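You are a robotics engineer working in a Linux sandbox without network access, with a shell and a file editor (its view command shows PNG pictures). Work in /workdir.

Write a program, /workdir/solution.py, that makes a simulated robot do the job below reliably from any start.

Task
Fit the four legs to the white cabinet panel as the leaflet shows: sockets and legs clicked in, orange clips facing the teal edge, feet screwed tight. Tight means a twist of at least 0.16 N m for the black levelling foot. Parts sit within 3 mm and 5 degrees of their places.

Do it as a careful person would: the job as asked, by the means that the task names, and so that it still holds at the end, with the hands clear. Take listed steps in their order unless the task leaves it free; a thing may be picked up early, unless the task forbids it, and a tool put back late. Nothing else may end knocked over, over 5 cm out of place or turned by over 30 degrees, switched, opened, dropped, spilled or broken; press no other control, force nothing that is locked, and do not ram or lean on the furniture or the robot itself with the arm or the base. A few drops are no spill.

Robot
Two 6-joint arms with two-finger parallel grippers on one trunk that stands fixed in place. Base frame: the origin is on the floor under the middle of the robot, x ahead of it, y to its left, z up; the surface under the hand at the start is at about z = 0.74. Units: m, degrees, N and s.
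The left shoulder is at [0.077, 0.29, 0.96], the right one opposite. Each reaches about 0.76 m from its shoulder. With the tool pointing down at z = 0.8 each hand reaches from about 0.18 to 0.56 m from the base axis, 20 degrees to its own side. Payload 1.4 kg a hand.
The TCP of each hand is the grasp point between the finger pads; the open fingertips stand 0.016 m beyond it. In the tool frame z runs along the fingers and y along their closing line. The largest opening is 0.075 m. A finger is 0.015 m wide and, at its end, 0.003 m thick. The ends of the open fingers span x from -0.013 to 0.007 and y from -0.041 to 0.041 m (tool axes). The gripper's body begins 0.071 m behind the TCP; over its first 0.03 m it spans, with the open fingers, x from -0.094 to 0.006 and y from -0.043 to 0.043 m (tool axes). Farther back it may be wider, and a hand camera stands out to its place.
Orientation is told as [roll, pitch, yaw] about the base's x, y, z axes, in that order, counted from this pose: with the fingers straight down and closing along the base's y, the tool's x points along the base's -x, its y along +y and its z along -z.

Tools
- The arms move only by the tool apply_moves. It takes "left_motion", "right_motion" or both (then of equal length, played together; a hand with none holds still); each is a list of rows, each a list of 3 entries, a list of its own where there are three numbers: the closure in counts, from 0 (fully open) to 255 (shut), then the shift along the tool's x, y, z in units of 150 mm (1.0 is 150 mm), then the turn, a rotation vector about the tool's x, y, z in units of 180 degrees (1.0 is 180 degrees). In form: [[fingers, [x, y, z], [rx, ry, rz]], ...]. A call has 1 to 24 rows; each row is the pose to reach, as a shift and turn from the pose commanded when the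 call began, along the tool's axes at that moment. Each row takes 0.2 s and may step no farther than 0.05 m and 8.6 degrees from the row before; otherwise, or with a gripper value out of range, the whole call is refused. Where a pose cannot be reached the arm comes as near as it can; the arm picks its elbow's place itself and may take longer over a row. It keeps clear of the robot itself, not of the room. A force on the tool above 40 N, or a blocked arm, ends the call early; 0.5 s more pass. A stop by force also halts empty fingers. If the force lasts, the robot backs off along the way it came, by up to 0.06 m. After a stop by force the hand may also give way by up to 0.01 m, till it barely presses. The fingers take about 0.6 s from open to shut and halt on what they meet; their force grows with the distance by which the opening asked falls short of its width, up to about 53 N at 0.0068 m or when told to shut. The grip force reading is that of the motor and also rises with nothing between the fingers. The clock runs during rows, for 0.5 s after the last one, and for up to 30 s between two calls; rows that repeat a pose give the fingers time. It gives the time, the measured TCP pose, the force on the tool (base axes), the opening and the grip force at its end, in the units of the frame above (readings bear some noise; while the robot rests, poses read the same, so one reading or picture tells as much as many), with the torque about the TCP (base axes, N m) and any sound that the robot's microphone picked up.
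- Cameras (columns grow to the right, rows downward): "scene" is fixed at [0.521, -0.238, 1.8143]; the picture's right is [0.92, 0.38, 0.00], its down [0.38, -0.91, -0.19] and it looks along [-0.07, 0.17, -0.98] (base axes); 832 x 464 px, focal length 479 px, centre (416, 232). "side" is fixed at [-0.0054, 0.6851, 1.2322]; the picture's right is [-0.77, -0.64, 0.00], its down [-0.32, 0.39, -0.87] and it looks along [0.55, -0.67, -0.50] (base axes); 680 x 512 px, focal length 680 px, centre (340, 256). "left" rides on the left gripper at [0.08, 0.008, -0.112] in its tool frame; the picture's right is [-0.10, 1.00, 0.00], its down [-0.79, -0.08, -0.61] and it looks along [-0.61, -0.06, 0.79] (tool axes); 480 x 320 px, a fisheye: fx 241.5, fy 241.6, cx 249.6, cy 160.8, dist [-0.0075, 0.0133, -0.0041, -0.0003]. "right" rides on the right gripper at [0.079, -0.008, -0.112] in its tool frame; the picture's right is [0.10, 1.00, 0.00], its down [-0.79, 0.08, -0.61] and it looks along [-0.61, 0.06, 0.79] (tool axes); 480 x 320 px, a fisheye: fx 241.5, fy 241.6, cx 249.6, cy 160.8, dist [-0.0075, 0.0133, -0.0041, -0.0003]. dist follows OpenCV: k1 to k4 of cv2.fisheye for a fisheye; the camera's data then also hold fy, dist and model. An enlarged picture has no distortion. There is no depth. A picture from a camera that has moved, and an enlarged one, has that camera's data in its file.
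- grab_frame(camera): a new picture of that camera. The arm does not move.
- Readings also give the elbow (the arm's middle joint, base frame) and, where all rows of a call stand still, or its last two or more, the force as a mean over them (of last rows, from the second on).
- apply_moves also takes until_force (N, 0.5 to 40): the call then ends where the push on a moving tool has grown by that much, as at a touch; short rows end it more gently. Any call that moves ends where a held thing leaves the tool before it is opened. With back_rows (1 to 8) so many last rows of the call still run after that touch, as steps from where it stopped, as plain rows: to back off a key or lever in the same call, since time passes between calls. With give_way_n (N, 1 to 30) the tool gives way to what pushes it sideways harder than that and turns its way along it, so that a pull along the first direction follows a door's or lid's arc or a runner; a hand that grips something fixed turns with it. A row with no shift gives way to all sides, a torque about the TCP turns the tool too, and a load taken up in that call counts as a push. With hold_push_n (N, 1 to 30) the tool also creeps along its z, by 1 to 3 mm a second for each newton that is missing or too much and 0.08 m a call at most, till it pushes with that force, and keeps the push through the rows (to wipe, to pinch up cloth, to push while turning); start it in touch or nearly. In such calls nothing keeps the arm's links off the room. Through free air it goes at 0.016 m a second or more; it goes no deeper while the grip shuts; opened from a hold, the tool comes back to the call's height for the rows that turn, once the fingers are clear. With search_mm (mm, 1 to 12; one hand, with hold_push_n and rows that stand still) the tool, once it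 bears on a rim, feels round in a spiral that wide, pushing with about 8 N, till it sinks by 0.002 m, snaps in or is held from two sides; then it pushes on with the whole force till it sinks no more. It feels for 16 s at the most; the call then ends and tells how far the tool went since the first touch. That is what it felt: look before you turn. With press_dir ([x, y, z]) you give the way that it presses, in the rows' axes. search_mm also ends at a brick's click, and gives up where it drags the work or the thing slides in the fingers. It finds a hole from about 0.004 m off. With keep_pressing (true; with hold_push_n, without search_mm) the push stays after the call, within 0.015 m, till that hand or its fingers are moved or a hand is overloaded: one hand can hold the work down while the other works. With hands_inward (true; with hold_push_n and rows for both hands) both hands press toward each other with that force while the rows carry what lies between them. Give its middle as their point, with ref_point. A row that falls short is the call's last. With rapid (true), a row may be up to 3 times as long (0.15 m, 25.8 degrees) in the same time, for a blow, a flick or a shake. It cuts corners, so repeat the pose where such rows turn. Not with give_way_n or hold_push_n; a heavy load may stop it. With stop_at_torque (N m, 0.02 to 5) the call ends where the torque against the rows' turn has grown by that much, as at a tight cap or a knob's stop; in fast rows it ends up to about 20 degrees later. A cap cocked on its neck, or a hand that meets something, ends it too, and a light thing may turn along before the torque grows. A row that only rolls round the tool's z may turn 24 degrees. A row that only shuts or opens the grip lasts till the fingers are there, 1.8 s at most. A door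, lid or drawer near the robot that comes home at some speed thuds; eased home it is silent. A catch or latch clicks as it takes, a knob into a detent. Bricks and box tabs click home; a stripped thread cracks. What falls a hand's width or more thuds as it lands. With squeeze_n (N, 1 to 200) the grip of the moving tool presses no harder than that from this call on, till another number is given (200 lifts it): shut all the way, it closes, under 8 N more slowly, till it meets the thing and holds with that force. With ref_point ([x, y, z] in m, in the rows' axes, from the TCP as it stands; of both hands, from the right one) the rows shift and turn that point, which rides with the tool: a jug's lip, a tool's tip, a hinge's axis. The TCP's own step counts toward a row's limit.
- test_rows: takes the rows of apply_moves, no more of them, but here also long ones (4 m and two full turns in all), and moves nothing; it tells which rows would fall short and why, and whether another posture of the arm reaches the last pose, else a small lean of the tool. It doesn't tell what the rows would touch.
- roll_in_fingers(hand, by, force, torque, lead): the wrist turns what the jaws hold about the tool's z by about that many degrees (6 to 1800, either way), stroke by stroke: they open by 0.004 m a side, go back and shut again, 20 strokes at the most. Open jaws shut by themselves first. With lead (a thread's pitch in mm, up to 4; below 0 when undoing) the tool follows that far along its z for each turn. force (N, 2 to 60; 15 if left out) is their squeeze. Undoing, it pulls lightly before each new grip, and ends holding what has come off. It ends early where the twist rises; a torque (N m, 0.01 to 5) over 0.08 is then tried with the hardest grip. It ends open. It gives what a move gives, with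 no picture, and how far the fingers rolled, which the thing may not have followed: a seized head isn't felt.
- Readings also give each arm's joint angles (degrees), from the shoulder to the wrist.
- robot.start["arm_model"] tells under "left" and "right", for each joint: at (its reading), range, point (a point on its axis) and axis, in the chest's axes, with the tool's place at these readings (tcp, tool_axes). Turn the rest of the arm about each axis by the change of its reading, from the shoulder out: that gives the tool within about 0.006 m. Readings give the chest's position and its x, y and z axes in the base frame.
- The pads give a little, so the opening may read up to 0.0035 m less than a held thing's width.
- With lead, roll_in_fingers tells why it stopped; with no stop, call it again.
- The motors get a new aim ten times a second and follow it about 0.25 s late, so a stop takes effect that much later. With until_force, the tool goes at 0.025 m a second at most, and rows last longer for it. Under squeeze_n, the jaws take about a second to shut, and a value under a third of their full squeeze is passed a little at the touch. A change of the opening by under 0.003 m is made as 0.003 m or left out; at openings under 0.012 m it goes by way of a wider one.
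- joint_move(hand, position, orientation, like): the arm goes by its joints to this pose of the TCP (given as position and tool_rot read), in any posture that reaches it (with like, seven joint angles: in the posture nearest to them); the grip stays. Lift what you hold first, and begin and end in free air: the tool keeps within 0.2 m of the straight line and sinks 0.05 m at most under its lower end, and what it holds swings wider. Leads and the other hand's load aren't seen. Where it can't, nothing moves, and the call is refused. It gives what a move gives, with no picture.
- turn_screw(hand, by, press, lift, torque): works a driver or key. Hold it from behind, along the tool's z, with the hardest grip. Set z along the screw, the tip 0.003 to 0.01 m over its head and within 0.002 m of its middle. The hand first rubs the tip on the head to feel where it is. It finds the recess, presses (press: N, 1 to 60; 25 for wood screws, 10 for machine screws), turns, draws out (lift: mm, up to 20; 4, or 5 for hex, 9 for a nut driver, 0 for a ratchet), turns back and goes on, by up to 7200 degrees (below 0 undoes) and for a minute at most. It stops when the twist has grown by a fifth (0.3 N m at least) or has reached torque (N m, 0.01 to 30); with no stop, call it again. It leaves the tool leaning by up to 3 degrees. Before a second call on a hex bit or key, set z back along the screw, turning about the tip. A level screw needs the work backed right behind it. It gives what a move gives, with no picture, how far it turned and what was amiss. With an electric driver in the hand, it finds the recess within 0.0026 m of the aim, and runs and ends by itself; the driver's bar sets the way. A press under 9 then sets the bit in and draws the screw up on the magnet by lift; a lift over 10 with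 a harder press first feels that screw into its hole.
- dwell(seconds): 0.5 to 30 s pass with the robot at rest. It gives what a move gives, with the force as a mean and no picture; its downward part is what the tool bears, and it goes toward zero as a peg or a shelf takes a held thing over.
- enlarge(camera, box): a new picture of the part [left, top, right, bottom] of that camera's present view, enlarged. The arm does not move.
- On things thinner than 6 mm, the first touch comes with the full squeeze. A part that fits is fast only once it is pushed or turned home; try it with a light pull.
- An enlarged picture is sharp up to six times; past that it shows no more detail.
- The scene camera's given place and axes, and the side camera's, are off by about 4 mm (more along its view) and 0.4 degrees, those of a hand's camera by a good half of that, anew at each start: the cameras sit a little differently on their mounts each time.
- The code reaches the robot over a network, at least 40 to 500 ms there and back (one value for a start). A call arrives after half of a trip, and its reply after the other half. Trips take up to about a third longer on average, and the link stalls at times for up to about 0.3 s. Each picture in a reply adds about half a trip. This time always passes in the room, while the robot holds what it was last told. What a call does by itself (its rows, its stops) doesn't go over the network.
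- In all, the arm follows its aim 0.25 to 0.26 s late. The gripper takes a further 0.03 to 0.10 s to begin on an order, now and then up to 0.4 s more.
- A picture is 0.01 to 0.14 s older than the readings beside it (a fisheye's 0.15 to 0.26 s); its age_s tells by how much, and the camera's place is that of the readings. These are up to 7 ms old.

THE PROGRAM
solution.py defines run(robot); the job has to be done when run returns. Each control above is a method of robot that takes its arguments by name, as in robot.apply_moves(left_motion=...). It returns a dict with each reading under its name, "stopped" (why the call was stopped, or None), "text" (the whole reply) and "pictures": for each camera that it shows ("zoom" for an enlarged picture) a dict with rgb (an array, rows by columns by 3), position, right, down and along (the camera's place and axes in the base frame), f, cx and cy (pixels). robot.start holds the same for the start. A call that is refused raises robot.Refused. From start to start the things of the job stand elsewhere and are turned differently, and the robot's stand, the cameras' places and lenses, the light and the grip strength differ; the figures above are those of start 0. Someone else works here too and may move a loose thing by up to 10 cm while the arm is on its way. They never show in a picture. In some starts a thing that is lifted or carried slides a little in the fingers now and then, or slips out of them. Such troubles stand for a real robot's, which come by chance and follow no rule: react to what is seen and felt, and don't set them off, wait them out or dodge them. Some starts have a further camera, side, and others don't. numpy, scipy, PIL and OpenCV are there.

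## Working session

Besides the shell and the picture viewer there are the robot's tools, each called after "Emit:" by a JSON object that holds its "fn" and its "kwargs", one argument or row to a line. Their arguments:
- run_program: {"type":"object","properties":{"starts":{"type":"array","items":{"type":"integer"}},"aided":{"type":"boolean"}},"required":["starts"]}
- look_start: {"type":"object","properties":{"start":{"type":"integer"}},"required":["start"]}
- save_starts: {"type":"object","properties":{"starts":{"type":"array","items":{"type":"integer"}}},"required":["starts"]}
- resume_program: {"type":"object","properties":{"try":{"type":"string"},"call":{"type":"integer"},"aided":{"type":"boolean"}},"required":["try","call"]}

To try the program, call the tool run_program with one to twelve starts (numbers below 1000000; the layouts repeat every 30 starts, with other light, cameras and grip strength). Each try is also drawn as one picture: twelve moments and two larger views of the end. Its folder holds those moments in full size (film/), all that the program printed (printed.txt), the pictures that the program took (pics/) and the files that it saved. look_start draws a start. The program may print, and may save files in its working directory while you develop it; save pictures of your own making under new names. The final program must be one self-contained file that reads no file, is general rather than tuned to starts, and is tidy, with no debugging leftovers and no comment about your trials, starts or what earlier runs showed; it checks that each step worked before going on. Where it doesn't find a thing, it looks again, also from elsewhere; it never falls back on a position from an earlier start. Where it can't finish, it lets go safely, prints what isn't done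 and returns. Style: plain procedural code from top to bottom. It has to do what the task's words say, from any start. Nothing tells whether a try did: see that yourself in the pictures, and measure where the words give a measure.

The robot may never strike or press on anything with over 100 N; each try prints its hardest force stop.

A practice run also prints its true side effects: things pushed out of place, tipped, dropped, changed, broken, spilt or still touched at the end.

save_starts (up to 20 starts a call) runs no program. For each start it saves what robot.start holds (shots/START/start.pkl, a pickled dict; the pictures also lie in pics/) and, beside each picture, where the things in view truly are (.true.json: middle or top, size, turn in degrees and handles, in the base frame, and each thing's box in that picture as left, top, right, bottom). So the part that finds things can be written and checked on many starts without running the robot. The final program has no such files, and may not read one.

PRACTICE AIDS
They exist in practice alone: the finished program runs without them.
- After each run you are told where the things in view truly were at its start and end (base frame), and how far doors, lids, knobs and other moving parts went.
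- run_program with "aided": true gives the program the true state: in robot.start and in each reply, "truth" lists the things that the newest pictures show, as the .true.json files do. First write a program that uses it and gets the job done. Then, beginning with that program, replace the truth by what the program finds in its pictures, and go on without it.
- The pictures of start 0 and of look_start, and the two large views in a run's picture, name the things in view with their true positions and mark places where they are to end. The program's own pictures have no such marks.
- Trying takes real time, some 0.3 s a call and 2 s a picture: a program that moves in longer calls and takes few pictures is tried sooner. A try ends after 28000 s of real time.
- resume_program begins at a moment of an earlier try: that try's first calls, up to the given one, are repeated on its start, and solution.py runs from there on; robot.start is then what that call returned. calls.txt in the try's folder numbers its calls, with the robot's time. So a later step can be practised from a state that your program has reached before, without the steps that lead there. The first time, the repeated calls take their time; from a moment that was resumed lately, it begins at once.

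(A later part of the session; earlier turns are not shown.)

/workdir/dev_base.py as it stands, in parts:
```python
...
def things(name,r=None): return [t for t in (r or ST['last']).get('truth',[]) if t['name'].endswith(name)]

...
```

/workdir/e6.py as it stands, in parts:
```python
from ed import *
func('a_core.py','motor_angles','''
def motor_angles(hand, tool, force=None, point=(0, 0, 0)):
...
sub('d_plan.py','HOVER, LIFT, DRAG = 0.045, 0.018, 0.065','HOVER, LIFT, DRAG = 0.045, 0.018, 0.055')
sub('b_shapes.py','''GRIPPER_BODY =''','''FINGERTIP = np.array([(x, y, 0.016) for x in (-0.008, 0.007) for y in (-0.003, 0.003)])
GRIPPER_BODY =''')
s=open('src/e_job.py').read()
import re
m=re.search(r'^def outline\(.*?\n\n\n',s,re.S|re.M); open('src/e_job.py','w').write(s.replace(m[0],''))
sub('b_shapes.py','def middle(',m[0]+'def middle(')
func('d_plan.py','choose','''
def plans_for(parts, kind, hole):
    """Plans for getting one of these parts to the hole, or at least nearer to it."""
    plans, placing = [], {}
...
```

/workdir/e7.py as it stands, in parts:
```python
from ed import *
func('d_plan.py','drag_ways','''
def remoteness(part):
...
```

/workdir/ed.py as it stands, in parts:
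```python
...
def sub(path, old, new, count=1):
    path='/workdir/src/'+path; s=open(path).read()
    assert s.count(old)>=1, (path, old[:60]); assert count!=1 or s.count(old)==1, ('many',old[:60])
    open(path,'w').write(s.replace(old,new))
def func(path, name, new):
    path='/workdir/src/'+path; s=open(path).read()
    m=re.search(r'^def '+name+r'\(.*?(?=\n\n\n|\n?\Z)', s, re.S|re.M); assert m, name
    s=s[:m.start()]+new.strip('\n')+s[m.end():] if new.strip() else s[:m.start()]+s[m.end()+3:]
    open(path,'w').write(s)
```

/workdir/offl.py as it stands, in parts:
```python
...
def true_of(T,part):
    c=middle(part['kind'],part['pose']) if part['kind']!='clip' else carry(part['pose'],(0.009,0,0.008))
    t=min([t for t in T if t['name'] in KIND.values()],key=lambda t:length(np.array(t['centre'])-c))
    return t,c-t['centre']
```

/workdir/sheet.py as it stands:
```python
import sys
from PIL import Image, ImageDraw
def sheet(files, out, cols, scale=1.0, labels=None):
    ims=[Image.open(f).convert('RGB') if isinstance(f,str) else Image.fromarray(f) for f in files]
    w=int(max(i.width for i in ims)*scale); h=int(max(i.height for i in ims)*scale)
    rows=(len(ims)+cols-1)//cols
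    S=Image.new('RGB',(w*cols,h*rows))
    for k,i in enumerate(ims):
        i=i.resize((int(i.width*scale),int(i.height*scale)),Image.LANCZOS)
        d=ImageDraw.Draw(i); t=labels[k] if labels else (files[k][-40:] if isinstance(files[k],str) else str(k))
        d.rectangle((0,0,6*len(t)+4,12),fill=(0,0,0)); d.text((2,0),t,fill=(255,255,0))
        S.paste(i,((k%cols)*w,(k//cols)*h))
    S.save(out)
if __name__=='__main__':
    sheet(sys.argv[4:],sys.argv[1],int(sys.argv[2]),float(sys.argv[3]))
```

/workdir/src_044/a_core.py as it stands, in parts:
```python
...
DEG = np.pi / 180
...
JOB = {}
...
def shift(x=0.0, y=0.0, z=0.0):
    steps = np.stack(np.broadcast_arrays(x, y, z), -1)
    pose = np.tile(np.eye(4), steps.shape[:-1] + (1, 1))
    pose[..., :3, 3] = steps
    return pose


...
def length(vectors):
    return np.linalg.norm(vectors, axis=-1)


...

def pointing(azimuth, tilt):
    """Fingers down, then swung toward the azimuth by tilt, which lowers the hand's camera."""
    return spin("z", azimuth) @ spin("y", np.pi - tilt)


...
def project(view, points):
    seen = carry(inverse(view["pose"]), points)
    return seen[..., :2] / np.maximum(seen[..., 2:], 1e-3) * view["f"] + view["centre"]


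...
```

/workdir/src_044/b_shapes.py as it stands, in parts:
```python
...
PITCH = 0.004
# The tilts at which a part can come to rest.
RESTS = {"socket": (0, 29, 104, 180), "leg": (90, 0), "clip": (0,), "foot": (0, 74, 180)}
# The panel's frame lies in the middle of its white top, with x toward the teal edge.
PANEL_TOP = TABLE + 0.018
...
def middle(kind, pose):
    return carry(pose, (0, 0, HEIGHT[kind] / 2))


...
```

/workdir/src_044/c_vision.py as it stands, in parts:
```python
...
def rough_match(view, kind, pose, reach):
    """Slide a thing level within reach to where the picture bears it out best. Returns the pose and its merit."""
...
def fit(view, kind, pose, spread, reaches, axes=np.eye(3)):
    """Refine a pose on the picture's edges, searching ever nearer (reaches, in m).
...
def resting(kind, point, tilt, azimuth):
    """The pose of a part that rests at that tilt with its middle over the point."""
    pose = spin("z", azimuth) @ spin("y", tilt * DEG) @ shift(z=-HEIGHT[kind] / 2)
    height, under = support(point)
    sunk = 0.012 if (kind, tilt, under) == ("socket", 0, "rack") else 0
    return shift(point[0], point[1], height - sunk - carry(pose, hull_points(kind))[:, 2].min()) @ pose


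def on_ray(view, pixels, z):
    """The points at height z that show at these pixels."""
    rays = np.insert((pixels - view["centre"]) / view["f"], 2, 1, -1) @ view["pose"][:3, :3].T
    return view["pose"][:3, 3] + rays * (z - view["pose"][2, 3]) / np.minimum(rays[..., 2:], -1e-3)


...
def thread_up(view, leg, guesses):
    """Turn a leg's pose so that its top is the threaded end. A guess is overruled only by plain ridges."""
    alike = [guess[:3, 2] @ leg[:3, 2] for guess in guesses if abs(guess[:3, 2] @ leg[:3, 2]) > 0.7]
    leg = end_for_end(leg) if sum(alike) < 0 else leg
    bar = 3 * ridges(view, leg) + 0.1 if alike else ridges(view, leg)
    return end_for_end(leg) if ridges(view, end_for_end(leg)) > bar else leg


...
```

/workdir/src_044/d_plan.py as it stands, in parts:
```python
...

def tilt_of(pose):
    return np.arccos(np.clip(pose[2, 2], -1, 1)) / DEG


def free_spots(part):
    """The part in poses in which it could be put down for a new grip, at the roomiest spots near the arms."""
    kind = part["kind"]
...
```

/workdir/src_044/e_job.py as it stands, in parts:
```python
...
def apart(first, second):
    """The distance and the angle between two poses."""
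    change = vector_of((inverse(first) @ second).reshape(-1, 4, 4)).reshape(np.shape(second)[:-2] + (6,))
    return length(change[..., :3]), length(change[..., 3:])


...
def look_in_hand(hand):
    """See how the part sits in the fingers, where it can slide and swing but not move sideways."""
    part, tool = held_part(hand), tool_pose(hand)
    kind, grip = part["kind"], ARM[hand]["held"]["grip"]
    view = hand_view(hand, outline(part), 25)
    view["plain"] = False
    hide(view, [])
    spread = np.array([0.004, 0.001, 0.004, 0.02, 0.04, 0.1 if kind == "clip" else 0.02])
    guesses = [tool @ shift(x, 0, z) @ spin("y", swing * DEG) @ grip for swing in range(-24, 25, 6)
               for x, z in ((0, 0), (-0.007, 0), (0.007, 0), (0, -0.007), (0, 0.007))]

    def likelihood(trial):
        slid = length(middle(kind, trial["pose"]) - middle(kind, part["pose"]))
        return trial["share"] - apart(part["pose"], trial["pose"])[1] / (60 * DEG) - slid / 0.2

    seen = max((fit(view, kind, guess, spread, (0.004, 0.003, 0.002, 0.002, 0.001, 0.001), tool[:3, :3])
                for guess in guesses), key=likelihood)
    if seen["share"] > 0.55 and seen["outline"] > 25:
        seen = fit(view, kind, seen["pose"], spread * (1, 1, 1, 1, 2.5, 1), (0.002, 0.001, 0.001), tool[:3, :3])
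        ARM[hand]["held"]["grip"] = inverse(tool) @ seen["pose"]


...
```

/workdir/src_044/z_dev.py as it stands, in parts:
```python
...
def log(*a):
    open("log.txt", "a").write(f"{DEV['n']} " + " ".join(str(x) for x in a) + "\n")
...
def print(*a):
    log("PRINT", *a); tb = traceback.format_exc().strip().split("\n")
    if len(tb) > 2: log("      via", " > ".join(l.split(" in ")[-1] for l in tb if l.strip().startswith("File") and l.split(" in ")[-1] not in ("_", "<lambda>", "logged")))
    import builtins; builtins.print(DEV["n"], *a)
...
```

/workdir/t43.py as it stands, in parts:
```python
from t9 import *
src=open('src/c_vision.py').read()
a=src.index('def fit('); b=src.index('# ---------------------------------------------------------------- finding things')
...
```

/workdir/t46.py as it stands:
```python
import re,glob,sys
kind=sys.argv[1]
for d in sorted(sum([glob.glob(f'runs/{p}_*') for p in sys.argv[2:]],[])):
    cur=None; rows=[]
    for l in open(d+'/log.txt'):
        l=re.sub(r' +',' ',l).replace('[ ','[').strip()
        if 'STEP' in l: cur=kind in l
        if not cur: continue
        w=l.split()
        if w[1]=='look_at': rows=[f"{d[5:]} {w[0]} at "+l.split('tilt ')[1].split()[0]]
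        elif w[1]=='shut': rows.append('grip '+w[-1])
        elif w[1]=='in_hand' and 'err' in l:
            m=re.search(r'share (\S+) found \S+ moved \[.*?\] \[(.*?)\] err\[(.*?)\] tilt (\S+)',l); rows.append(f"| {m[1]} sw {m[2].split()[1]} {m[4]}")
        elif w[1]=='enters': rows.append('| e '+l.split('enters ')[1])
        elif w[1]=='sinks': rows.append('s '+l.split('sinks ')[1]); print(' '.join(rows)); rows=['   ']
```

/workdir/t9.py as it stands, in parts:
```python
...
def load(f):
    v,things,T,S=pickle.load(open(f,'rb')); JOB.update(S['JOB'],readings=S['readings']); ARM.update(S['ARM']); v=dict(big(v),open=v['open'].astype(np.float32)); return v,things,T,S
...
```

```bash
cd /workdir; python t46.py socket 043 | cut -c5-170; python t46.py clip 041 043 | cut -c5-170
```

```text
start133 61 at 0/0 grip 45 | 0.84 sw 0.8 1/0 | 0.84 sw 0.1 1/0 | e True [-0.7 -1.4 -8.7] tilt 46 s True [-1.4 -0.5 -2. ]
start133 94 at 1/0 grip 23 | 0.99 sw 0.5 1/0 | 1.00 sw 0.2 0/0 | e True [-1.3 -0.4 -6.1] tilt 23 s True [-1.1 0.9 -1.1]
start133 124 at 0/0 grip 23 | 1.00 sw 0.8 0/1 | 0.98 sw -0.1 0/0 | e True [-1.3 1.1 -7.1] tilt 23 s True [-1.6 -0.3 0.2]
start133 154 at 1/0 grip 52 | 0.87 sw -0.3 1/1 | 0.87 sw 0.1 0/0 | e True [-0.7 -0.1 -6.8] tilt 52 s True [-1.7 -0. -1.8]
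start135 66 at 29/29 grip 24 | 0.99 sw 0.4 29/28 | 1.00 sw 0.1 0/0 | e True [-0.4 1.2 -7.6] tilt 16 s True [-1. 0. -1.]
start135 101 at 2/0 grip 3 | 1.00 sw 2.3 0/0 | 1.00 sw -0.1 0/1 | e True [-1.5 0.3 -7.3] tilt 3 s True [-0.7 0.5 0.8]
start135 137 at 2/0 grip 2 | 0.92 sw 1.5 1/0 | 1.00 sw -0.1 0/0 | e True [-0.6 -0.5 -6.6] tilt 1 s True [-0.6 -1.1 -0. ]
start135 168 at 1/0 grip 36 | 1.00 sw -0.5 2/2 | 1.00 sw 0. 0/1 | e True [-2.3 0.6 -7.8] tilt 37 s True [-1.1 1.2 -0. ]
start136 61 at 0/0 grip 46 | 0.80 sw 1.9 2/1 | 0.82 sw -0.2 0/1 | e True [-1.7 -0.4 -7. ] tilt 47 s True [-1.3 -1.3 -1. ]
start136 96 at 1/0 grip 23 | 0.99 sw 0.4 0/0 | 0.99 sw 0.2 0/0 | e True [-2.3 -0.1 -8.4] tilt 23 s True [-1.9 0.6 -0.4]
start136 126 at 2/0 grip 2 | 1.00 sw 1.4 0/1 | 1.00 sw 0.1 0/0 | e True [-0.5 1.6 -6.9] tilt 2 s True [-1.1 1.7 0.7]
start136 155 at 1/0 grip 51 | 0.78 sw -1.3 1/1 | 0.82 sw 2.6 3/3 | e True [-2.1 -0.8 -8.6] tilt 54 s True [0.5 -2.2 -1.9]
start138 61 at 1/0 grip 31 | 1.00 sw 0.7 0/1 | 1.00 sw 0.9 1/0 | e True [-2.3 -0.3 -7.9] tilt 32 s True [-1.1 -2.2 -0.8]
start138 95 at 1/0 grip 16 | 0.99 sw 0.4 0/0 | 1.00 sw 0.2 0/0 | e True [-1.1 -0. -8.4] tilt 16 s True [-1.2 0. -1. ]
start138 128 at 1/0 grip 1 | 0.95 sw 0.8 1/0 | 1.00 sw 0.1 0/0 | e True [-0.5 -1.1 -7.3] tilt 1 s True [-1. -0.9 -0.7]
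start138 160 at 1/0 grip 44 | 0.85 sw -0.3 1/1 | 0.80 sw 0.5 1/1 | e True [-0.1 -2.9 -9.4] tilt 45 s True [-0.3 -1.7 -0.9]
start139 69 at 0/0 grip 0 | 0.97 sw 0.4 0/0 | 1.00 sw -0.1 0/1 | e True [-0.7 -0.2 -5.7] tilt 0 s True [-0.8 -0.3 1.6]
start139 102 at 1/0 grip 2 | 1.00 sw 0.8 0/1 | 1.00 sw 0.8 1/2 | e True [-1.1 -0.1 -5.4] tilt 2 s True [0.4 -1.4 2.1]
start139 134 at 1/0 grip 0 | 1.00 sw 0.2 1/1 | 1.00 sw -0.1 0/0 | e True [-0.5 0.5 -6. ] tilt 0 s True [0. 0.8 -0.1]
start139 165 at 0/0 grip 30 | 1.00 sw 0.9 1/1 | 0.92 sw 1. 2/1 | e True [-0.9 -1. -4.3] tilt 32 s True [-1. -1.5 0.5]
start140 67 at 0/0 grip 38 | 0.95 sw 2.3 3/1 | 0.99 sw -0.6 1/2 | e True [-2.3 -0.1 -7.5] tilt 39 s True [-1.9 -0.1 -0.5]
start140 103 at 1/0 grip 1 | 1.00 sw 0.8 1/1 | 1.00 sw -0.1 1/1 | e True [-1.1 1.3 -7.1] tilt 1 s True [-1.2 -0.5 0.1]
start140 138 at 2/0 grip 36 | 1.00 sw -0.3 2/1 | 0.99 sw -0.2 1/1 | e True [-1.5 -0.6 -5.9] tilt 37 s True [-1.2 -1.3 0.6]
start140 167 at 30/29 grip 27 | 0.85 sw -1.2 30/30 | 0.82 sw 0.4 1/0 | e True [-2.2 -0.4 -8. ] tilt 52 s True [-1.4 -0.7 -0.4]
start160 65 at 1/0 grip 1 | 0.96 sw 1.2 0/0 | 1.00 sw -0. 0/0 | e True [-1. -0.6 -5.4] tilt 1 s True [-1. -0. 1.]
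start160 98 at 0/0 grip 0 | 0.96 sw 0.4 0/0 | 1.00 sw -0.2 0/1 | e True [-0. -0. -6.] tilt 0 s True [0.3 -0.1 1. ]
start160 126 at 1/0 grip 16 | 0.99 sw 0.5 0/0 | 1.00 sw 0.1 1/1 | e True [-1. 1.2 -5.3] tilt 15 s True [-1.8 -0.3 0.7]
start160 154 at 2/0 grip 2 | 0.95 sw 1.6 0/0 | 1.00 sw 0. 0/1 | e True [-0.8 -0.3 -4.9] tilt 2 s True [-0.8 -0.2 1. ]
start187 67 at 0/0 grip 0 | 0.95 sw -0. 0/0 | 1.00 sw 0. 0/1 | e True [-1.5 0.5 -5.6] tilt 0 s True [-1. 1.4 1. ]
start187 101 at 28/29 grip 24 | 0.96 sw 1.1 28/29 | 0.98 sw 0.2 1/1 | e True [-0.6 -1.4 -5.2] tilt 9 s True [-0.1 -1.3 0.8]
start187 131 at 1/0 grip 16 | 1.00 sw 0.8 1/1 | 0.96 sw -0. 1/1 | e True [-1. 1.1 -4.4] tilt 16 s True [-0.9 1.3 2.6]
start187 163 at 1/0 grip 23 | 1.00 sw 1. 1/1 | 0.93 sw -1. 1/0 | e True [-0.5 -1.5 -4.7] tilt 23 s True [-0.1 -1.6 2. ]
start111 385 at 0/0 grip 45 | 0.96 sw 0.1 0/0 | 1.00 sw -0.2 0/0 | e True [-1.5 0.8 -17.3] tilt 45 s True [0.2 -0.1 0.2]
start111 423 at 1/0 grip 31 | 0.93 sw -0. 1/0 | 0.94 sw -0.1 1/1 | e True [0.2 -0. -11.7] tilt 30 s True [-0.4 0.2 -0.3]
start128 507 at 0/0 grip 52 | 0.95 sw 0.2 1/0 | 1.00 sw -0.3 0/0 | e False [-1.2 -0. -0.2] tilt 52 | e False [-1.5 -0.7 -1.3] tilt 52 | e True [-0.6 2.1 -11.6] tilt 5
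start128 583 at 1/0 grip 38 | 0.85 sw 1.8 1/1 | 0.97 sw -1.3 1/1 | e True [-1.1 -0.7 -7.9] tilt 38 s True [-0.4 -0.4 0.2]
start130 372 at 1/0 grip 38 | 1.00 sw 0.6 0/0 | 0.98 sw -0.6 1/1 | e True [0.6 1.7 -13.8] tilt 38 s True [-0.9 0.1 1. ]
start130 407 at 1/0 grip 38 | 1.00 sw 0.6 0/0 | 1.00 sw -0.1 0/0 | e False [0.1 -0.7 -2.6] tilt 38 | e False [0.4 -0.3 -2. ] tilt 38 | e True [-0.4 1.1 -4.5] tilt 38 
start131 655 at 1/0 grip 38 | 0.99 sw 0.6 0/0 | 0.98 sw 0. 0/0 | e True [-0.4 0.1 -8.7] tilt 38 s True [0. -0.1 0.2]
start131 743 at 1/0 grip 31 | 0.95 sw -0.5 1/0 | 1.00 sw 0.3 1/2 | e True [-0.7 0. -5.7] tilt 30 s True [-1.1 0.4 -0.6]
start132 383 at 1/0 grip 39 | 0.99 sw 0.8 1/1 | 0.95 sw 1.3 2/1 | e True [-0.8 0.2 -3.9] tilt 39 s True [1.5 -0.9 -0.3]
start132 419 at 1/0 grip 39 | 1.00 sw 0.2 1/0 | 1.00 sw 0.1 1/1 | e False [-0.2 -0.1 -2.9] tilt 38 | e True [-0.1 -0.8 -3.8] tilt 38 s True [0. 0.1 0.1]
start133 391 at 1/0 grip 38 | 0.98 sw 0.4 0/0 | 0.96 sw 0.4 1/1 | e True [-0.4 0.1 -14.2] tilt 38 s True [-0.1 0.5 -0.5]
start133 449 at 1/0 grip 39 | 0.93 sw 2.3 1/1 | 1.00 sw -1.3 1/0 | e True [-0.2 0.9 -5. ] tilt 39 s True [0.7 0.7 -0.2]
start135 415 at 1/0 grip 38 | 0.98 sw 0.3 0/0 | 1.00 sw -0.3 1/1 | e True [-0.5 -0.5 -15.1] tilt 37 s True [-0.4 -0.1 -0. ]
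start135 456 at 2/0 grip 28 | 0.85 sw -0.6 3/0 | 0.89 sw 1. 1/2 | e True [0.3 0.1 -11.3] tilt 27 s True [-0. -0.7 -1.5]
start136 456 at 0/0 grip 46 | 0.98 sw 0.6 1/0 | 0.99 sw 0. 1/0 | e True [-1.1 -1.5 -4.6] tilt 46 s True [0.4 -1.2 0.4]
start136 509 at 1/0 grip 39 | 1.00 sw 0.4 1/1 | 0.99 sw -0.3 0/1 | e True [-0.4 1.1 -4.9] tilt 38 s True [0.6 0.1 0.2]
start138 602 at 1/0 grip 39 | 1.00 sw 0.2 1/1 | 1.00 sw 1.3 1/1 | e True [0.3 -1.5 -5.4] tilt 39 s True [0.7 -0.3 -0.1]
start138 637 at 0/0 grip 45 | 1.00 sw 1. 2/1 | 1.00 sw 0. 2/2 | e True [-1.9 -1.2 -5. ] tilt 46 s True [-0.3 -1. -0. ]
start139 390 at 2/0 grip 31 | 0.98 sw 0.5 1/0 | 0.95 sw -0.5 0/1 | e True [-0.1 0.8 -4.1] tilt 30 s True [2.2 -1. 1.4]
start139 426 at 1/0 grip 39 | 1.00 sw 0.8 0/0 | 1.00 sw -0. 0/1 | e True [-0.7 0.3 -8.2] tilt 38 s True [0.2 1. 0.4]
start140 385 at 1/0 grip 38 | 1.00 sw 0.2 0/0 | 0.95 sw 0.1 0/1 | e True [-1. 0.2 -16.3] tilt 38 s True [-0.5 1.8 0.1]
start140 444 at 1/0 grip 38 | 1.00 sw -0.1 0/0 | 0.97 sw 0.2 1/1 | e True [-1.6 -1.1 -6.4] tilt 37 s True [-0.1 -0.5 1.1]
start160 645 at 1/0 grip 38 | 0.99 sw 0.6 1/1 | 0.99 sw -0.3 0/1 | e True [-0. 1. -4.6] tilt 38 s True [0.8 -0.1 0.5]
start160 679 at 1/0 grip 39 | 1.00 sw 0.2 0/1 | 0.87 sw 0.4 0/1 | e True [-0.4 -1.7 -4.1] tilt 38 s True [1.2 -0.7 0.8]
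```

```bash
cd /workdir; cat > e8.py <<'EOF'
from ed import *
func('c_vision.py','match','''
def best_fit(view, kind, point, reach, guesses, tilts):
    """The best fit of a part of this kind near the point, lying at one of these tilts or posed as guessed."""
    trials = []
    for tilt in tilts:
        turns = 24 if kind == "clip" else 1 if tilt % 180 == 0 else 18 if kind == "leg" else 12
        for azimuth in np.arange(turns) * (np.pi if kind == "leg" else 2 * np.pi) / turns:
            height = middle(kind, resting(kind, point, tilt, azimuth))[2]
            pose = resting(kind, on_ray(view, project(view, point), height), tilt, azimuth)
            trials.append((*rough_match(view, kind, pose, reach), tilt))
    trials.sort(key=lambda trial: -trial[1])
    ranked = [trial[2] for trial in trials]
    spread = (0.005, 0.005, 0.0015, 0.06, 0.06, 0.2) if tilts == RESTS[kind] else (0.005, 0.005, 0.004, 0.2, 0.2, 0.2)
    reaches = (0.004, 0.003, 0.002, 0.001, 0.001)
    parts = [fit(view, kind, rough_match(view, kind, pose, share * reach)[0], spread, reaches)
             for pose in guesses for share in (0, 0.3, 1)]
    for rank, (pose, _, tilt) in enumerate(trials):
        if rank < 2 or ranked.index(tilt) == rank and rank < 16:
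            parts.append(fit(view, kind, pose, spread, reaches))
            parts[-1]["merit"] -= 18 * (tilt == 180)
    return max(parts, key=lambda part: part["merit"])


def turned_like(kind, pose, other):
    """A part's pose with its middle where it is, but turned as the other pose."""
    return shift(*middle(kind, pose) - middle(kind, other)) @ other


def match(view, kind, point, reach, guesses=()):
    """Find a part of this kind near the point. A hand's camera also finds one in deep shade, or one that leans."""
    part = best_fit(view, kind, point, reach, guesses, RESTS[kind])
    for other, tilts in ((dict(view, plain=False), RESTS[kind]), (view, LEANS[kind])):
        if "on_camera" in view and part["share"] < 0.8:
            trial = best_fit(other, kind, point, reach, guesses, tilts)
            if trial["share"] > 0.88 and trial["merit"] > max(part["merit"] + 10, 35):
                part = trial
    if kind == "foot" and tilt_of(part["pose"]) < 9:
        upright = turned_like(kind, part["pose"], np.eye(4))
        part["pose"] = fit(view, kind, upright, (0.005, 0.005, 0.0015, 0.003, 0.003, 0.2), (0.002, 0.001))["pose"]
    if kind == "leg":
        part["pose"] = thread_up(view, part["pose"], guesses)
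    return part
''')
sub('b_shapes.py','''# The tilts at which a part can come to rest.
RESTS = {"socket": (0, 29, 104, 180), "leg": (90, 0), "clip": (0,), "foot": (0, 74, 180)}
''','''# The tilts at which a part can come to rest, and at which it may lean on something after a fall.
RESTS = {"socket": (0, 29, 104, 180), "leg": (90, 0), "clip": (0,), "foot": (0, 74, 180)}
LEANS = {"socket": range(15, 180, 25), "leg": (65, 78, 102, 115), "clip": (-20, 20), "foot": range(15, 180, 25)}
''')
func('d_plan.py','tilt_of','')
sub('a_core.py','''def pointing(azimuth''','''def tilt_of(pose):
    """In degrees."""
    return np.arccos(np.clip(pose[2, 2], -1, 1)) / DEG


def pointing(azimuth''')
sub('e_job.py','''        seen = fit(view, kind, seen["pose"], spread * (1, 1, 1, 1, 2.5, 1), (0.002, 0.001, 0.001), tool[:3, :3])
''','''        pose, spread = seen["pose"], spread * (1, 1, 1, 1, 2.5, 1)
        if kind == "foot" and apart(part["pose"], pose)[1] < 7 * DEG:
            # The wide rim hides the rest of a foot, so that a slight swing cannot be told from none.
            pose, spread[3:] = turned_like(kind, pose, part["pose"]), 0.003
        seen = fit(view, kind, pose, spread, (0.002, 0.001, 0.001), tool[:3, :3])
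''')
EOF
python e8.py; cat > t47.py <<'EOF'
exec(open('/workdir/t9.py').read().split("if __name__")[0])
import re
# look_at replays: all poor ones, and all feet
for d in sorted(sum([glob.glob(f'runs/{p}_*') for p in sys.argv[2:]],[])):
    for l in open(d+'/log.txt'):
        if ' look_at ' not in l: continue
        n=int(l.split()[0]); sh=float(l.split('share ')[1].split()[0]); f=f'{d}/z_{n:04d}_at.pkl'
        try: v,things,T,S=load(f)
        except Exception as e: continue
        kind=things[0]['kind']
        if not (sh<0.8 if sys.argv[1]=='poor' else kind=='foot'): continue
        old=things[0]; c=middle(kind,old['pose'])
        L=[p for p in JOB['loose'] if p['kind']==kind]
        if not L or 'table' not in JOB: continue
        part=min(L,key=lambda p:length(middle(kind,p['pose'])-c))
        t0=time.time(); m=match(v,kind,middle(kind,part['pose']),0.014,[part['pose']])
        t,e=true_of(T,m); eo=true_of(T,old)[1]
        print(d[5:],n,kind,f"old {sh:.2f}",(eo-S['off'])*1000,f"{tilt_of(old['pose']):.0f} new {m['share']:.2f} {m['outline']} m{m['merit']:.0f}",(e-S['off'])*1000,f"tilt {tilt_of(m['pose']):.0f}/{t.get('tilt')}",t['name'].split()[-1],f"{time.time()-t0:.0f}s",flush=True)
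EOF
timeout 570 python t47.py poor 037 041 043 044
```

```text
037_start125 171 socket old 0.18 [-38.4 -36.2   1. ] 30 new 0.18 99 m-42 [-38.4 -36.2   1. ] tilt 30/2 socket 1s
037_start125 473 leg old 0.74 [-0.1  1.2 -0.2] 89 new 0.88 154 m64 [-0.1  1.3  0. ] tilt 89/90 leg 0s
037_start125 498 leg old 0.77 [-4.7 -0.1  0.4] 89 new 0.77 150 m46 [-4.4 -0.1  0.4] tilt 89/90 leg 0s
037_start125 709 foot old 0.79 [-3.2 -2.6  0.1] 1 new 0.97 116 m67 [-2.8 -2.3 -0. ] tilt 0/0 foot 0s
037_start127 259 leg old 0.78 [ 1.  -0.8 -0.5] 88 new 0.91 151 m66 [ 1.1 -0.7  0.1] tilt 89/90 leg 0s
037_start127 419 leg old 0.64 [-0.4  0.1 -0.3] 89 new 0.63 155 m16 [-0.4  0.7  0.3] tilt 88/90 leg 0s
037_start74 67 socket old 0.69 [-0.6  0.2  1.4] 1 new 0.99 117 m80 [-0.4  0.4  1. ] tilt 0/0 socket 0s
037_start74 368 leg old 0.68 [0.9 5.3 0.5] 90 new 0.68 82 m18 [0.9 5.2 0.5] tilt 90/90 leg 0s
037_start77 231 leg old 0.78 [-4.1 -3.  -1.4] 89 new 0.76 150 m38 [-4.4 -2.8 -1.1] tilt 89/90 leg 0s
037_start85 213 leg old 0.76 [-3.6  1.8 -0.4] 90 new 0.76 29 m12 [-6.3  4.7  0. ] tilt 90/90 leg 0s
037_start85 252 leg old 0.37 [-59.7 -10.7   0.9] 91 new 0.37 107 m-18 [-59.7 -10.7   0.9] tilt 91/90 leg 0s
037_start85 305 leg old 0.69 [ 0.8 -0.8  0.6] 90 new 0.70 119 m26 [ 0.7 -0.8  0.6] tilt 90/90 leg 0s
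037_start86 101 socket old 0.00 [-50.2  73.1   5.9] 104 new 0.00 113 m-66 [-50.2  73.1   5.9] tilt 104/29 socket 1s
037_start86 201 leg old 0.78 [-2.2  0.9  2.3] 87 new 0.81 147 m42 [-3.3  0.8  2.7] tilt 87/90 leg 0s
037_start86 231 leg old 0.65 [ 1.4  0.7 -1.2] 89 new 0.88 154 m64 [-0.1 -0.3 -0.1] tilt 89/90 leg 0s
037_start98 160 socket old 0.14 [-37.4  15.3   5.9] 105 new 0.14 122 m-42 [-37.4  15.3   5.9] tilt 105/29 socket 1s
037_start98 229 leg old 0.78 [ 0.2 -2.8 -3. ] 89 new 0.83 157 m45 [-1.3 -1.8 -0.9] tilt 92/90 leg 0s
037_start98 268 leg old 0.74 [ 4.  -0.2 -3.6] 92 new 0.78 149 m40 [ 4.3  0.2 -3.8] tilt 93/90 leg 0s
037_start98 317 leg old 0.74 [ 2.4  1.8 -0.8] 92 new 0.90 146 m59 [ 2.3  2.  -1.8] tilt 91/90 leg 0s
037_start98 363 leg old 0.73 [-1.  -4.9 -1.2] 90 new 0.73 156 m36 [-0.8 -5.4 -1.7] tilt 91/90 leg 0s
037_start98 382 leg old 0.75 [-2.  -4.2 -0.5] 90 new 0.75 155 m32 [-2.  -4.2 -0.5] tilt 90/90 leg 0s
037_start98 406 leg old 0.60 [-1.4  0.   0.2] 89 new 0.61 134 m10 [-1.5  2.  -1.1] tilt 90/90 leg 0s
037_start98 435 leg old 0.74 [-1.1 -1.7 -0.2] 89 new 0.72 155 m38 [-1.3 -1.5  0.1] tilt 89/90 leg 0s
037_start98 481 leg old 0.42 [ -4.4 -11.7   3.2] 88 new 0.94 153 m64 [-1.5 -1.4  0. ] tilt 89/90 leg 0s
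037_start98 494 leg old 0.46 [ -5.  -17.1   4.3] 89 new 0.95 154 m65 [-1.6  0.1  0.2] tilt 89/90 leg 0s
041_start111 226 leg old 0.79 [-0.7 -0.2  0.8] 90 new 0.79 139 m46 [-1.1  0.1  0.8] tilt 90/90 leg 0s
041_start111 339 leg old 0.51 [-0.6 -1.5  0.8] 89 new 0.51 144 m8 [-0.6 -1.5  0.8] tilt 89/90 leg 0s
041_start111 348 leg old 0.72 [-2.2 -1.   0.8] 89 new 0.72 136 m33 [-2.7 -1.5  1.1] tilt 88/90 leg 0s
041_start128 403 leg old 0.73 [ 4.2  3.6 -0.8] 89 new 0.73 157 m40 [ 4.1  3.3 -0.5] tilt 89/90 leg 0s
041_start128 466 leg old 0.79 [-2.4  0.4  2. ] 89 new 0.80 64 m24 [-2.8  0.4  2. ] tilt 89/90 leg 0s
041_start128 623 foot old 0.73 [0.  1.2 2.2] 2 new 0.91 128 m67 [-1.7  3.5  3.1] tilt 0/0 foot 0s
041_start130 318 leg old 0.70 [ 0.4 -1.8 -0.6] 90 new 0.70 154 m36 [ 0.4 -1.7 -0.6] tilt 90/90 leg 0s
041_start130 333 leg old 0.79 [ 2.3 -0.9 -0.1] 90 new 0.82 40 m18 [ 0.5 -3.1  0.2] tilt 91/90 leg 0s
041_start130 579 foot old 0.11 [ 4.3  1.5 -0.5] 2 new 0.11 101 m-42 [ 4.5  1.6 -0.7] tilt 0/0 foot 1s
041_start130 588 foot old 0.14 [  3.4 -13.9  -0.5] 2 new 0.14 93 m-35 [  3.6 -13.6  -0.7] tilt 0/0 foot 1s
041_start130 597 foot old 0.20 [ 0.8  1.5 -0.6] 2 new 0.20 102 m-32 [ 0.7  1.7 -0.7] tilt 0/0 foot 1s
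041_start130 606 foot old 0.17 [ 0.4  1.  -0.6] 2 new 0.17 101 m-35 [ 0.4  1.  -0.7] tilt 0/0 foot 1s
041_start130 616 foot old 0.19 [ 0.2  0.8 -0.5] 3 new 0.19 101 m-33 [ 0.1  0.9 -0.5] tilt 0/0 foot 1s
041_start130 625 foot old 0.25 [-0.1  1.  -0.5] 3 new 0.25 102 m-27 [-0.2  1.  -0.6] tilt 0/0 foot 0s
041_start130 754 foot old 0.20 [-0.3  1.5 -0. ] 3 new 0.20 102 m-33 [-0.5  1.4  0.1] tilt 0/0 foot 1s
041_start130 763 foot old 0.19 [ 0.2  1.1 -0.4] 2 new 0.19 101 m-34 [ 0.1  1.1 -0.3] tilt 0/0 foot 0s
041_start130 772 foot old 0.24 [ 0.5  1.  -0.3] 2 new 0.24 102 m-28 [ 0.4  1.  -0.3] tilt 0/0 foot 0s
041_start130 781 foot old 0.22 [ 0.1  1.2 -0.2] 2 new 0.22 102 m-30 [-0.   1.3 -0.3] tilt 0/0 foot 0s
041_start130 790 foot old 0.22 [0.1 0.9 0. ] 4 new 0.22 103 m-31 [-0.3  0.8  0.3] tilt 0/0 foot 1s
041_start130 799 foot old 0.25 [ 0.4  1.4 -0.1] 3 new 0.25 101 m-27 [ 0.1  1.4 -0. ] tilt 0/0 foot 0s
041_start130 923 foot old 0.17 [ 0.8  0.9 -0.2] 3 new 0.17 101 m-35 [ 0.7  1.4 -0.3] tilt 0/0 foot 0s
041_start130 932 foot old 0.15 [ 1.1 -0.8 -0.3] 4 new 0.15 101 m-37 [ 1.   0.  -0.4] tilt 0/0 foot 0s
041_start130 941 foot old 0.19 [0.5 0.7 0. ] 1 new 0.19 102 m-33 [ 0.5  0.9 -0.1] tilt 0/0 foot 0s
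041_start130 950 foot old 0.21 [ 1.2  1.1 -0.5] 3 new 0.21 101 m-31 [ 1.2  1.1 -0.8] tilt 0/0 foot 0s
041_start130 959 foot old 0.23 [ 0.3  0.5 -0.3] 2 new 0.23 101 m-30 [ 0.2  0.5 -0.2] tilt 0/0 foot 0s
041_start130 968 foot old 0.21 [0.2 1.3 0.1] 1 new 0.21 101 m-32 [0.1 1.5 0.2] tilt 0/0 foot 0s
041_start130 977 foot old 0.23 [0.2 1.1 0.2] 1 new 0.23 101 m-30 [ 0.4  1.3 -0.2] tilt 0/0 foot 0s
041_start130 986 foot old 0.17 [ 0.8  1.3 -0.5] 3 new 0.17 102 m-35 [ 0.5  1.4 -0.3] tilt 0/0 foot 0s
041_start130 995 foot old 0.25 [ 1.   0.9 -0.5] 3 new 0.25 101 m-28 [ 0.9  0.9 -0.6] tilt 0/0 foot 0s
041_start131 230 leg old 0.78 [-2.2  4.4  0.9] 90 new 0.90 91 m37 [-2.1  5.2  1.1] tilt 90/90 leg 0s
041_start131 310 leg old 0.78 [-1.  -0.9  1.1] 90 new 0.78 106 m33 [-0.8 -1.   1.1] tilt 90/90 leg 0s
041_start131 520 leg old 0.70 [-1.3 -1.3  0.1] 89 new 0.68 142 m28 [-1.8 -0.8  0.6] tilt 89/90 leg 0s
041_start131 615 leg old 0.65 [-1.7 -0.5 -0.2] 88 new 0.65 142 m25 [-1.7 -0.5 -0.2] tilt 88/90 leg 0s
041_start131 717 clip old 0.79 [ 0.9 -1.9 -0.9] 1 new 0.79 157 m63 [ 0.9 -1.9 -1. ] tilt 1/0 clip 1s
041_start131 743 clip old 0.77 [ 1.6 -1.2 -1.1] 1 new 0.78 159 m64 [ 1.8 -1.2 -1.2] tilt 1/0 clip 1s
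041_start132 190 leg old 0.66 [ 3.6  0.8 -0.4] 89 new 0.67 152 m26 [ 3.6  0.7 -0.4] tilt 89/90 leg 0s
041_start157 194 leg old 0.06 [-0.1 -2.7 -0.1] 90 new 0.06 153 m-71 [-0.1 -2.7 -0.1] tilt 90/90 leg 0s
041_start157 204 leg old 0.06 [ 2.6  1.6 -0. ] 90 new 0.06 151 m-69 [ 2.6  1.6 -0. ] tilt 90/90 leg 0s
041_start157 214 leg old 0.09 [-0.7  4.1  0. ] 89 new 0.09 152 m-71 [-0.7  4.1  0. ] tilt 89/90 leg 0s
041_start157 223 leg old 0.07 [ -0.7 -16.6  -0.1] 89 new 0.07 154 m-71 [ -0.7 -16.6  -0.1] tilt 89/90 leg 0s
041_start157 233 leg old 0.08 [ 1.4  3.  -0. ] 90 new 0.08 151 m-68 [ 1.4  3.  -0. ] tilt 90/90 leg 0s
041_start157 244 leg old 0.07 [-0.2  6.8 -0. ] 89 new 0.07 152 m-72 [-0.2  6.8 -0. ] tilt 89/90 leg 0s
041_start157 342 leg old 0.06 [10.1 -9.4  0.1] 89 new 0.06 149 m-69 [10.1 -9.4  0.1] tilt 89/90 leg 0s
041_start157 353 leg old 0.08 [-1.   3.5 -0. ] 90 new 0.08 151 m-67 [-1.   3.5 -0. ] tilt 90/90 leg 0s
041_start157 363 leg old 0.10 [-2.2  9.3 -0. ] 88 new 0.10 151 m-68 [-2.2  9.3 -0. ] tilt 88/90 leg 0s
041_start157 373 leg old 0.05 [ 13.6 -12.1   0.1] 90 new 0.05 149 m-71 [ 13.6 -12.1   0.1] tilt 90/90 leg 0s
041_start157 383 leg old 0.10 [-2.1 12.8 -0.1] 89 new 0.10 153 m-67 [-2.1 12.8 -0.1] tilt 89/90 leg 0s
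041_start157 393 leg old 0.05 [ 11.1 -12.4   0.1] 89 new 0.05 148 m-71 [ 11.1 -12.4   0.1] tilt 89/90 leg 0s
041_start157 426 leg old 0.68 [-1.5  2.   0.1] 88 new 0.68 39 m8 [-1.5  2.   0.1] tilt 88/90 leg 0s
041_start157 437 leg old 0.77 [-0.5  5.9  0.3] 88 new 0.70 80 m19 [-0.4 12.8  0.4] tilt 88/90 leg 0s
043_start133 316 leg old 0.79 [1.8 1.9 0.3] 89 new 0.88 152 m57 [2.2 1.5 0.5] tilt 89/90 leg 0s
043_start135 314 leg old 0.76 [-1.6 -0.5  0. ] 89 new 0.77 126 m39 [-1.4 -0.6 -0. ] tilt 89/90 leg 0s
043_start135 374 leg old 0.64 [-0.2 -0.9  0.1] 90 new 0.64 119 m19 [-0.2 -2.5  0.5] tilt 89/90 leg 0s
043_start136 281 leg old 0.79 [-2.3 -3.3  0.4] 89 new 0.79 122 m41 [-2.5 -3.5  0.5] tilt 89/90 leg 0s
043_start136 346 leg old 0.72 [ 0.8  0.3 -0.4] 89 new 0.73 118 m27 [ 0.8  0.4 -0.3] tilt 89/90 leg 0s
043_start136 546 foot old 0.79 [-3.6 -2.4  2.7] 1 new 0.80 130 m50 [-3.2 -1.7  2.4] tilt 0/0 foot 0s
043_start138 378 leg old 0.76 [ 1.2  0.3 -0.8] 91 new 0.92 151 m68 [ 1.2  0.5 -0.5] tilt 90/90 leg 0s
043_start138 481 leg old 0.76 [-5.3 -3.8  2.4] 93 new 0.75 150 m38 [-5.6 -3.8  2.5] tilt 93/90 leg 0s
043_start138 501 leg old 0.65 [ 0.7 -1.1 -0.3] 90 new 0.65 127 m21 [ 0.7 -1.3 -0.3] tilt 90/90 leg 0s
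043_start138 544 leg old 0.75 [ 2.9 -0.7 -2.2] 89 new 0.89 134 m51 [ 1.7 -0.3 -0.4] tilt 91/90 leg 0s
043_start139 289 leg old 0.64 [-0.4  2.  -0.2] 89 new 0.65 156 m25 [-0.4  2.1 -0.2] tilt 89/90 leg 0s
043_start140 200 leg old 0.79 [ 0.2  0.2 -1.3] 1 new 0.79 155 m48 [ 0.2  0.2 -1.2] tilt 1/0 leg 0s
043_start140 343 leg old 0.79 [-5.6  0.8  0.7] 89 new 0.79 141 m40 [-5.9  1.2  0.9] tilt 89/90 leg 0s
043_start160 314 leg old 0.53 [-0.5 -1.8  1.5] 90 new 0.53 151 m7 [-0.5 -1.8  1.5] tilt 90/90 leg 0s
043_start160 325 leg old 0.56 [-1.1 -2.1  0.9] 90 new 0.56 152 m15 [-1.5 -2.6  1.2] tilt 89/90 leg 0s
043_start160 1266 foot old 0.51 [-1.   3.  -4.6] 72 new 0.51 97 m-4 [-1.   3.  -4.6] tilt 72/137 foot 0s
043_start160 1416 foot old 0.50 [-13.8 -15.8  -0.3] 74 new 0.50 97 m-4 [-13.8 -15.8  -0.3] tilt 74/137 foot 0s
043_start160 1442 foot old 0.25 [  2.9  -2.2 -13.2] 6 new 0.25 96 m-22 [  2.4  -5.3 -12.6] tilt 0/137 foot 1s
043_start187 351 leg old 0.72 [-2.  -2.7 -1.1] 90 new 0.93 156 m68 [-0.5 -1.9  1.1] tilt 91/90 leg 0s
044_start187 204 leg old 0.52 [-6.2  1.1  2.7] 89 new 0.95 155 m73 [-3.2  0.9  2.4] tilt 91/90 leg 0s
044_start187 218 leg old 0.00 [  0.6 -35.1  34.1] 3 new 0.00 1 m-0 [  0.6 -35.1  34.1] tilt 3/90 leg 0s
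```

```bash
cd /workdir; python sheet.py v/a.png 4 0.9 runs/041_start111/z_0339_at.jpg runs/043_start160/z_0314_at.jpg runs/043_start139/z_0289_at.jpg runs/043_start135/z_0374_at.jpg runs/043_start160/z_1266_at.jpg runs/043_start160/z_1416_at.jpg runs/043_start160/z_1442_at.jpg runs/043_start138/z_0501_at.jpg
```

```text
(no output)
```

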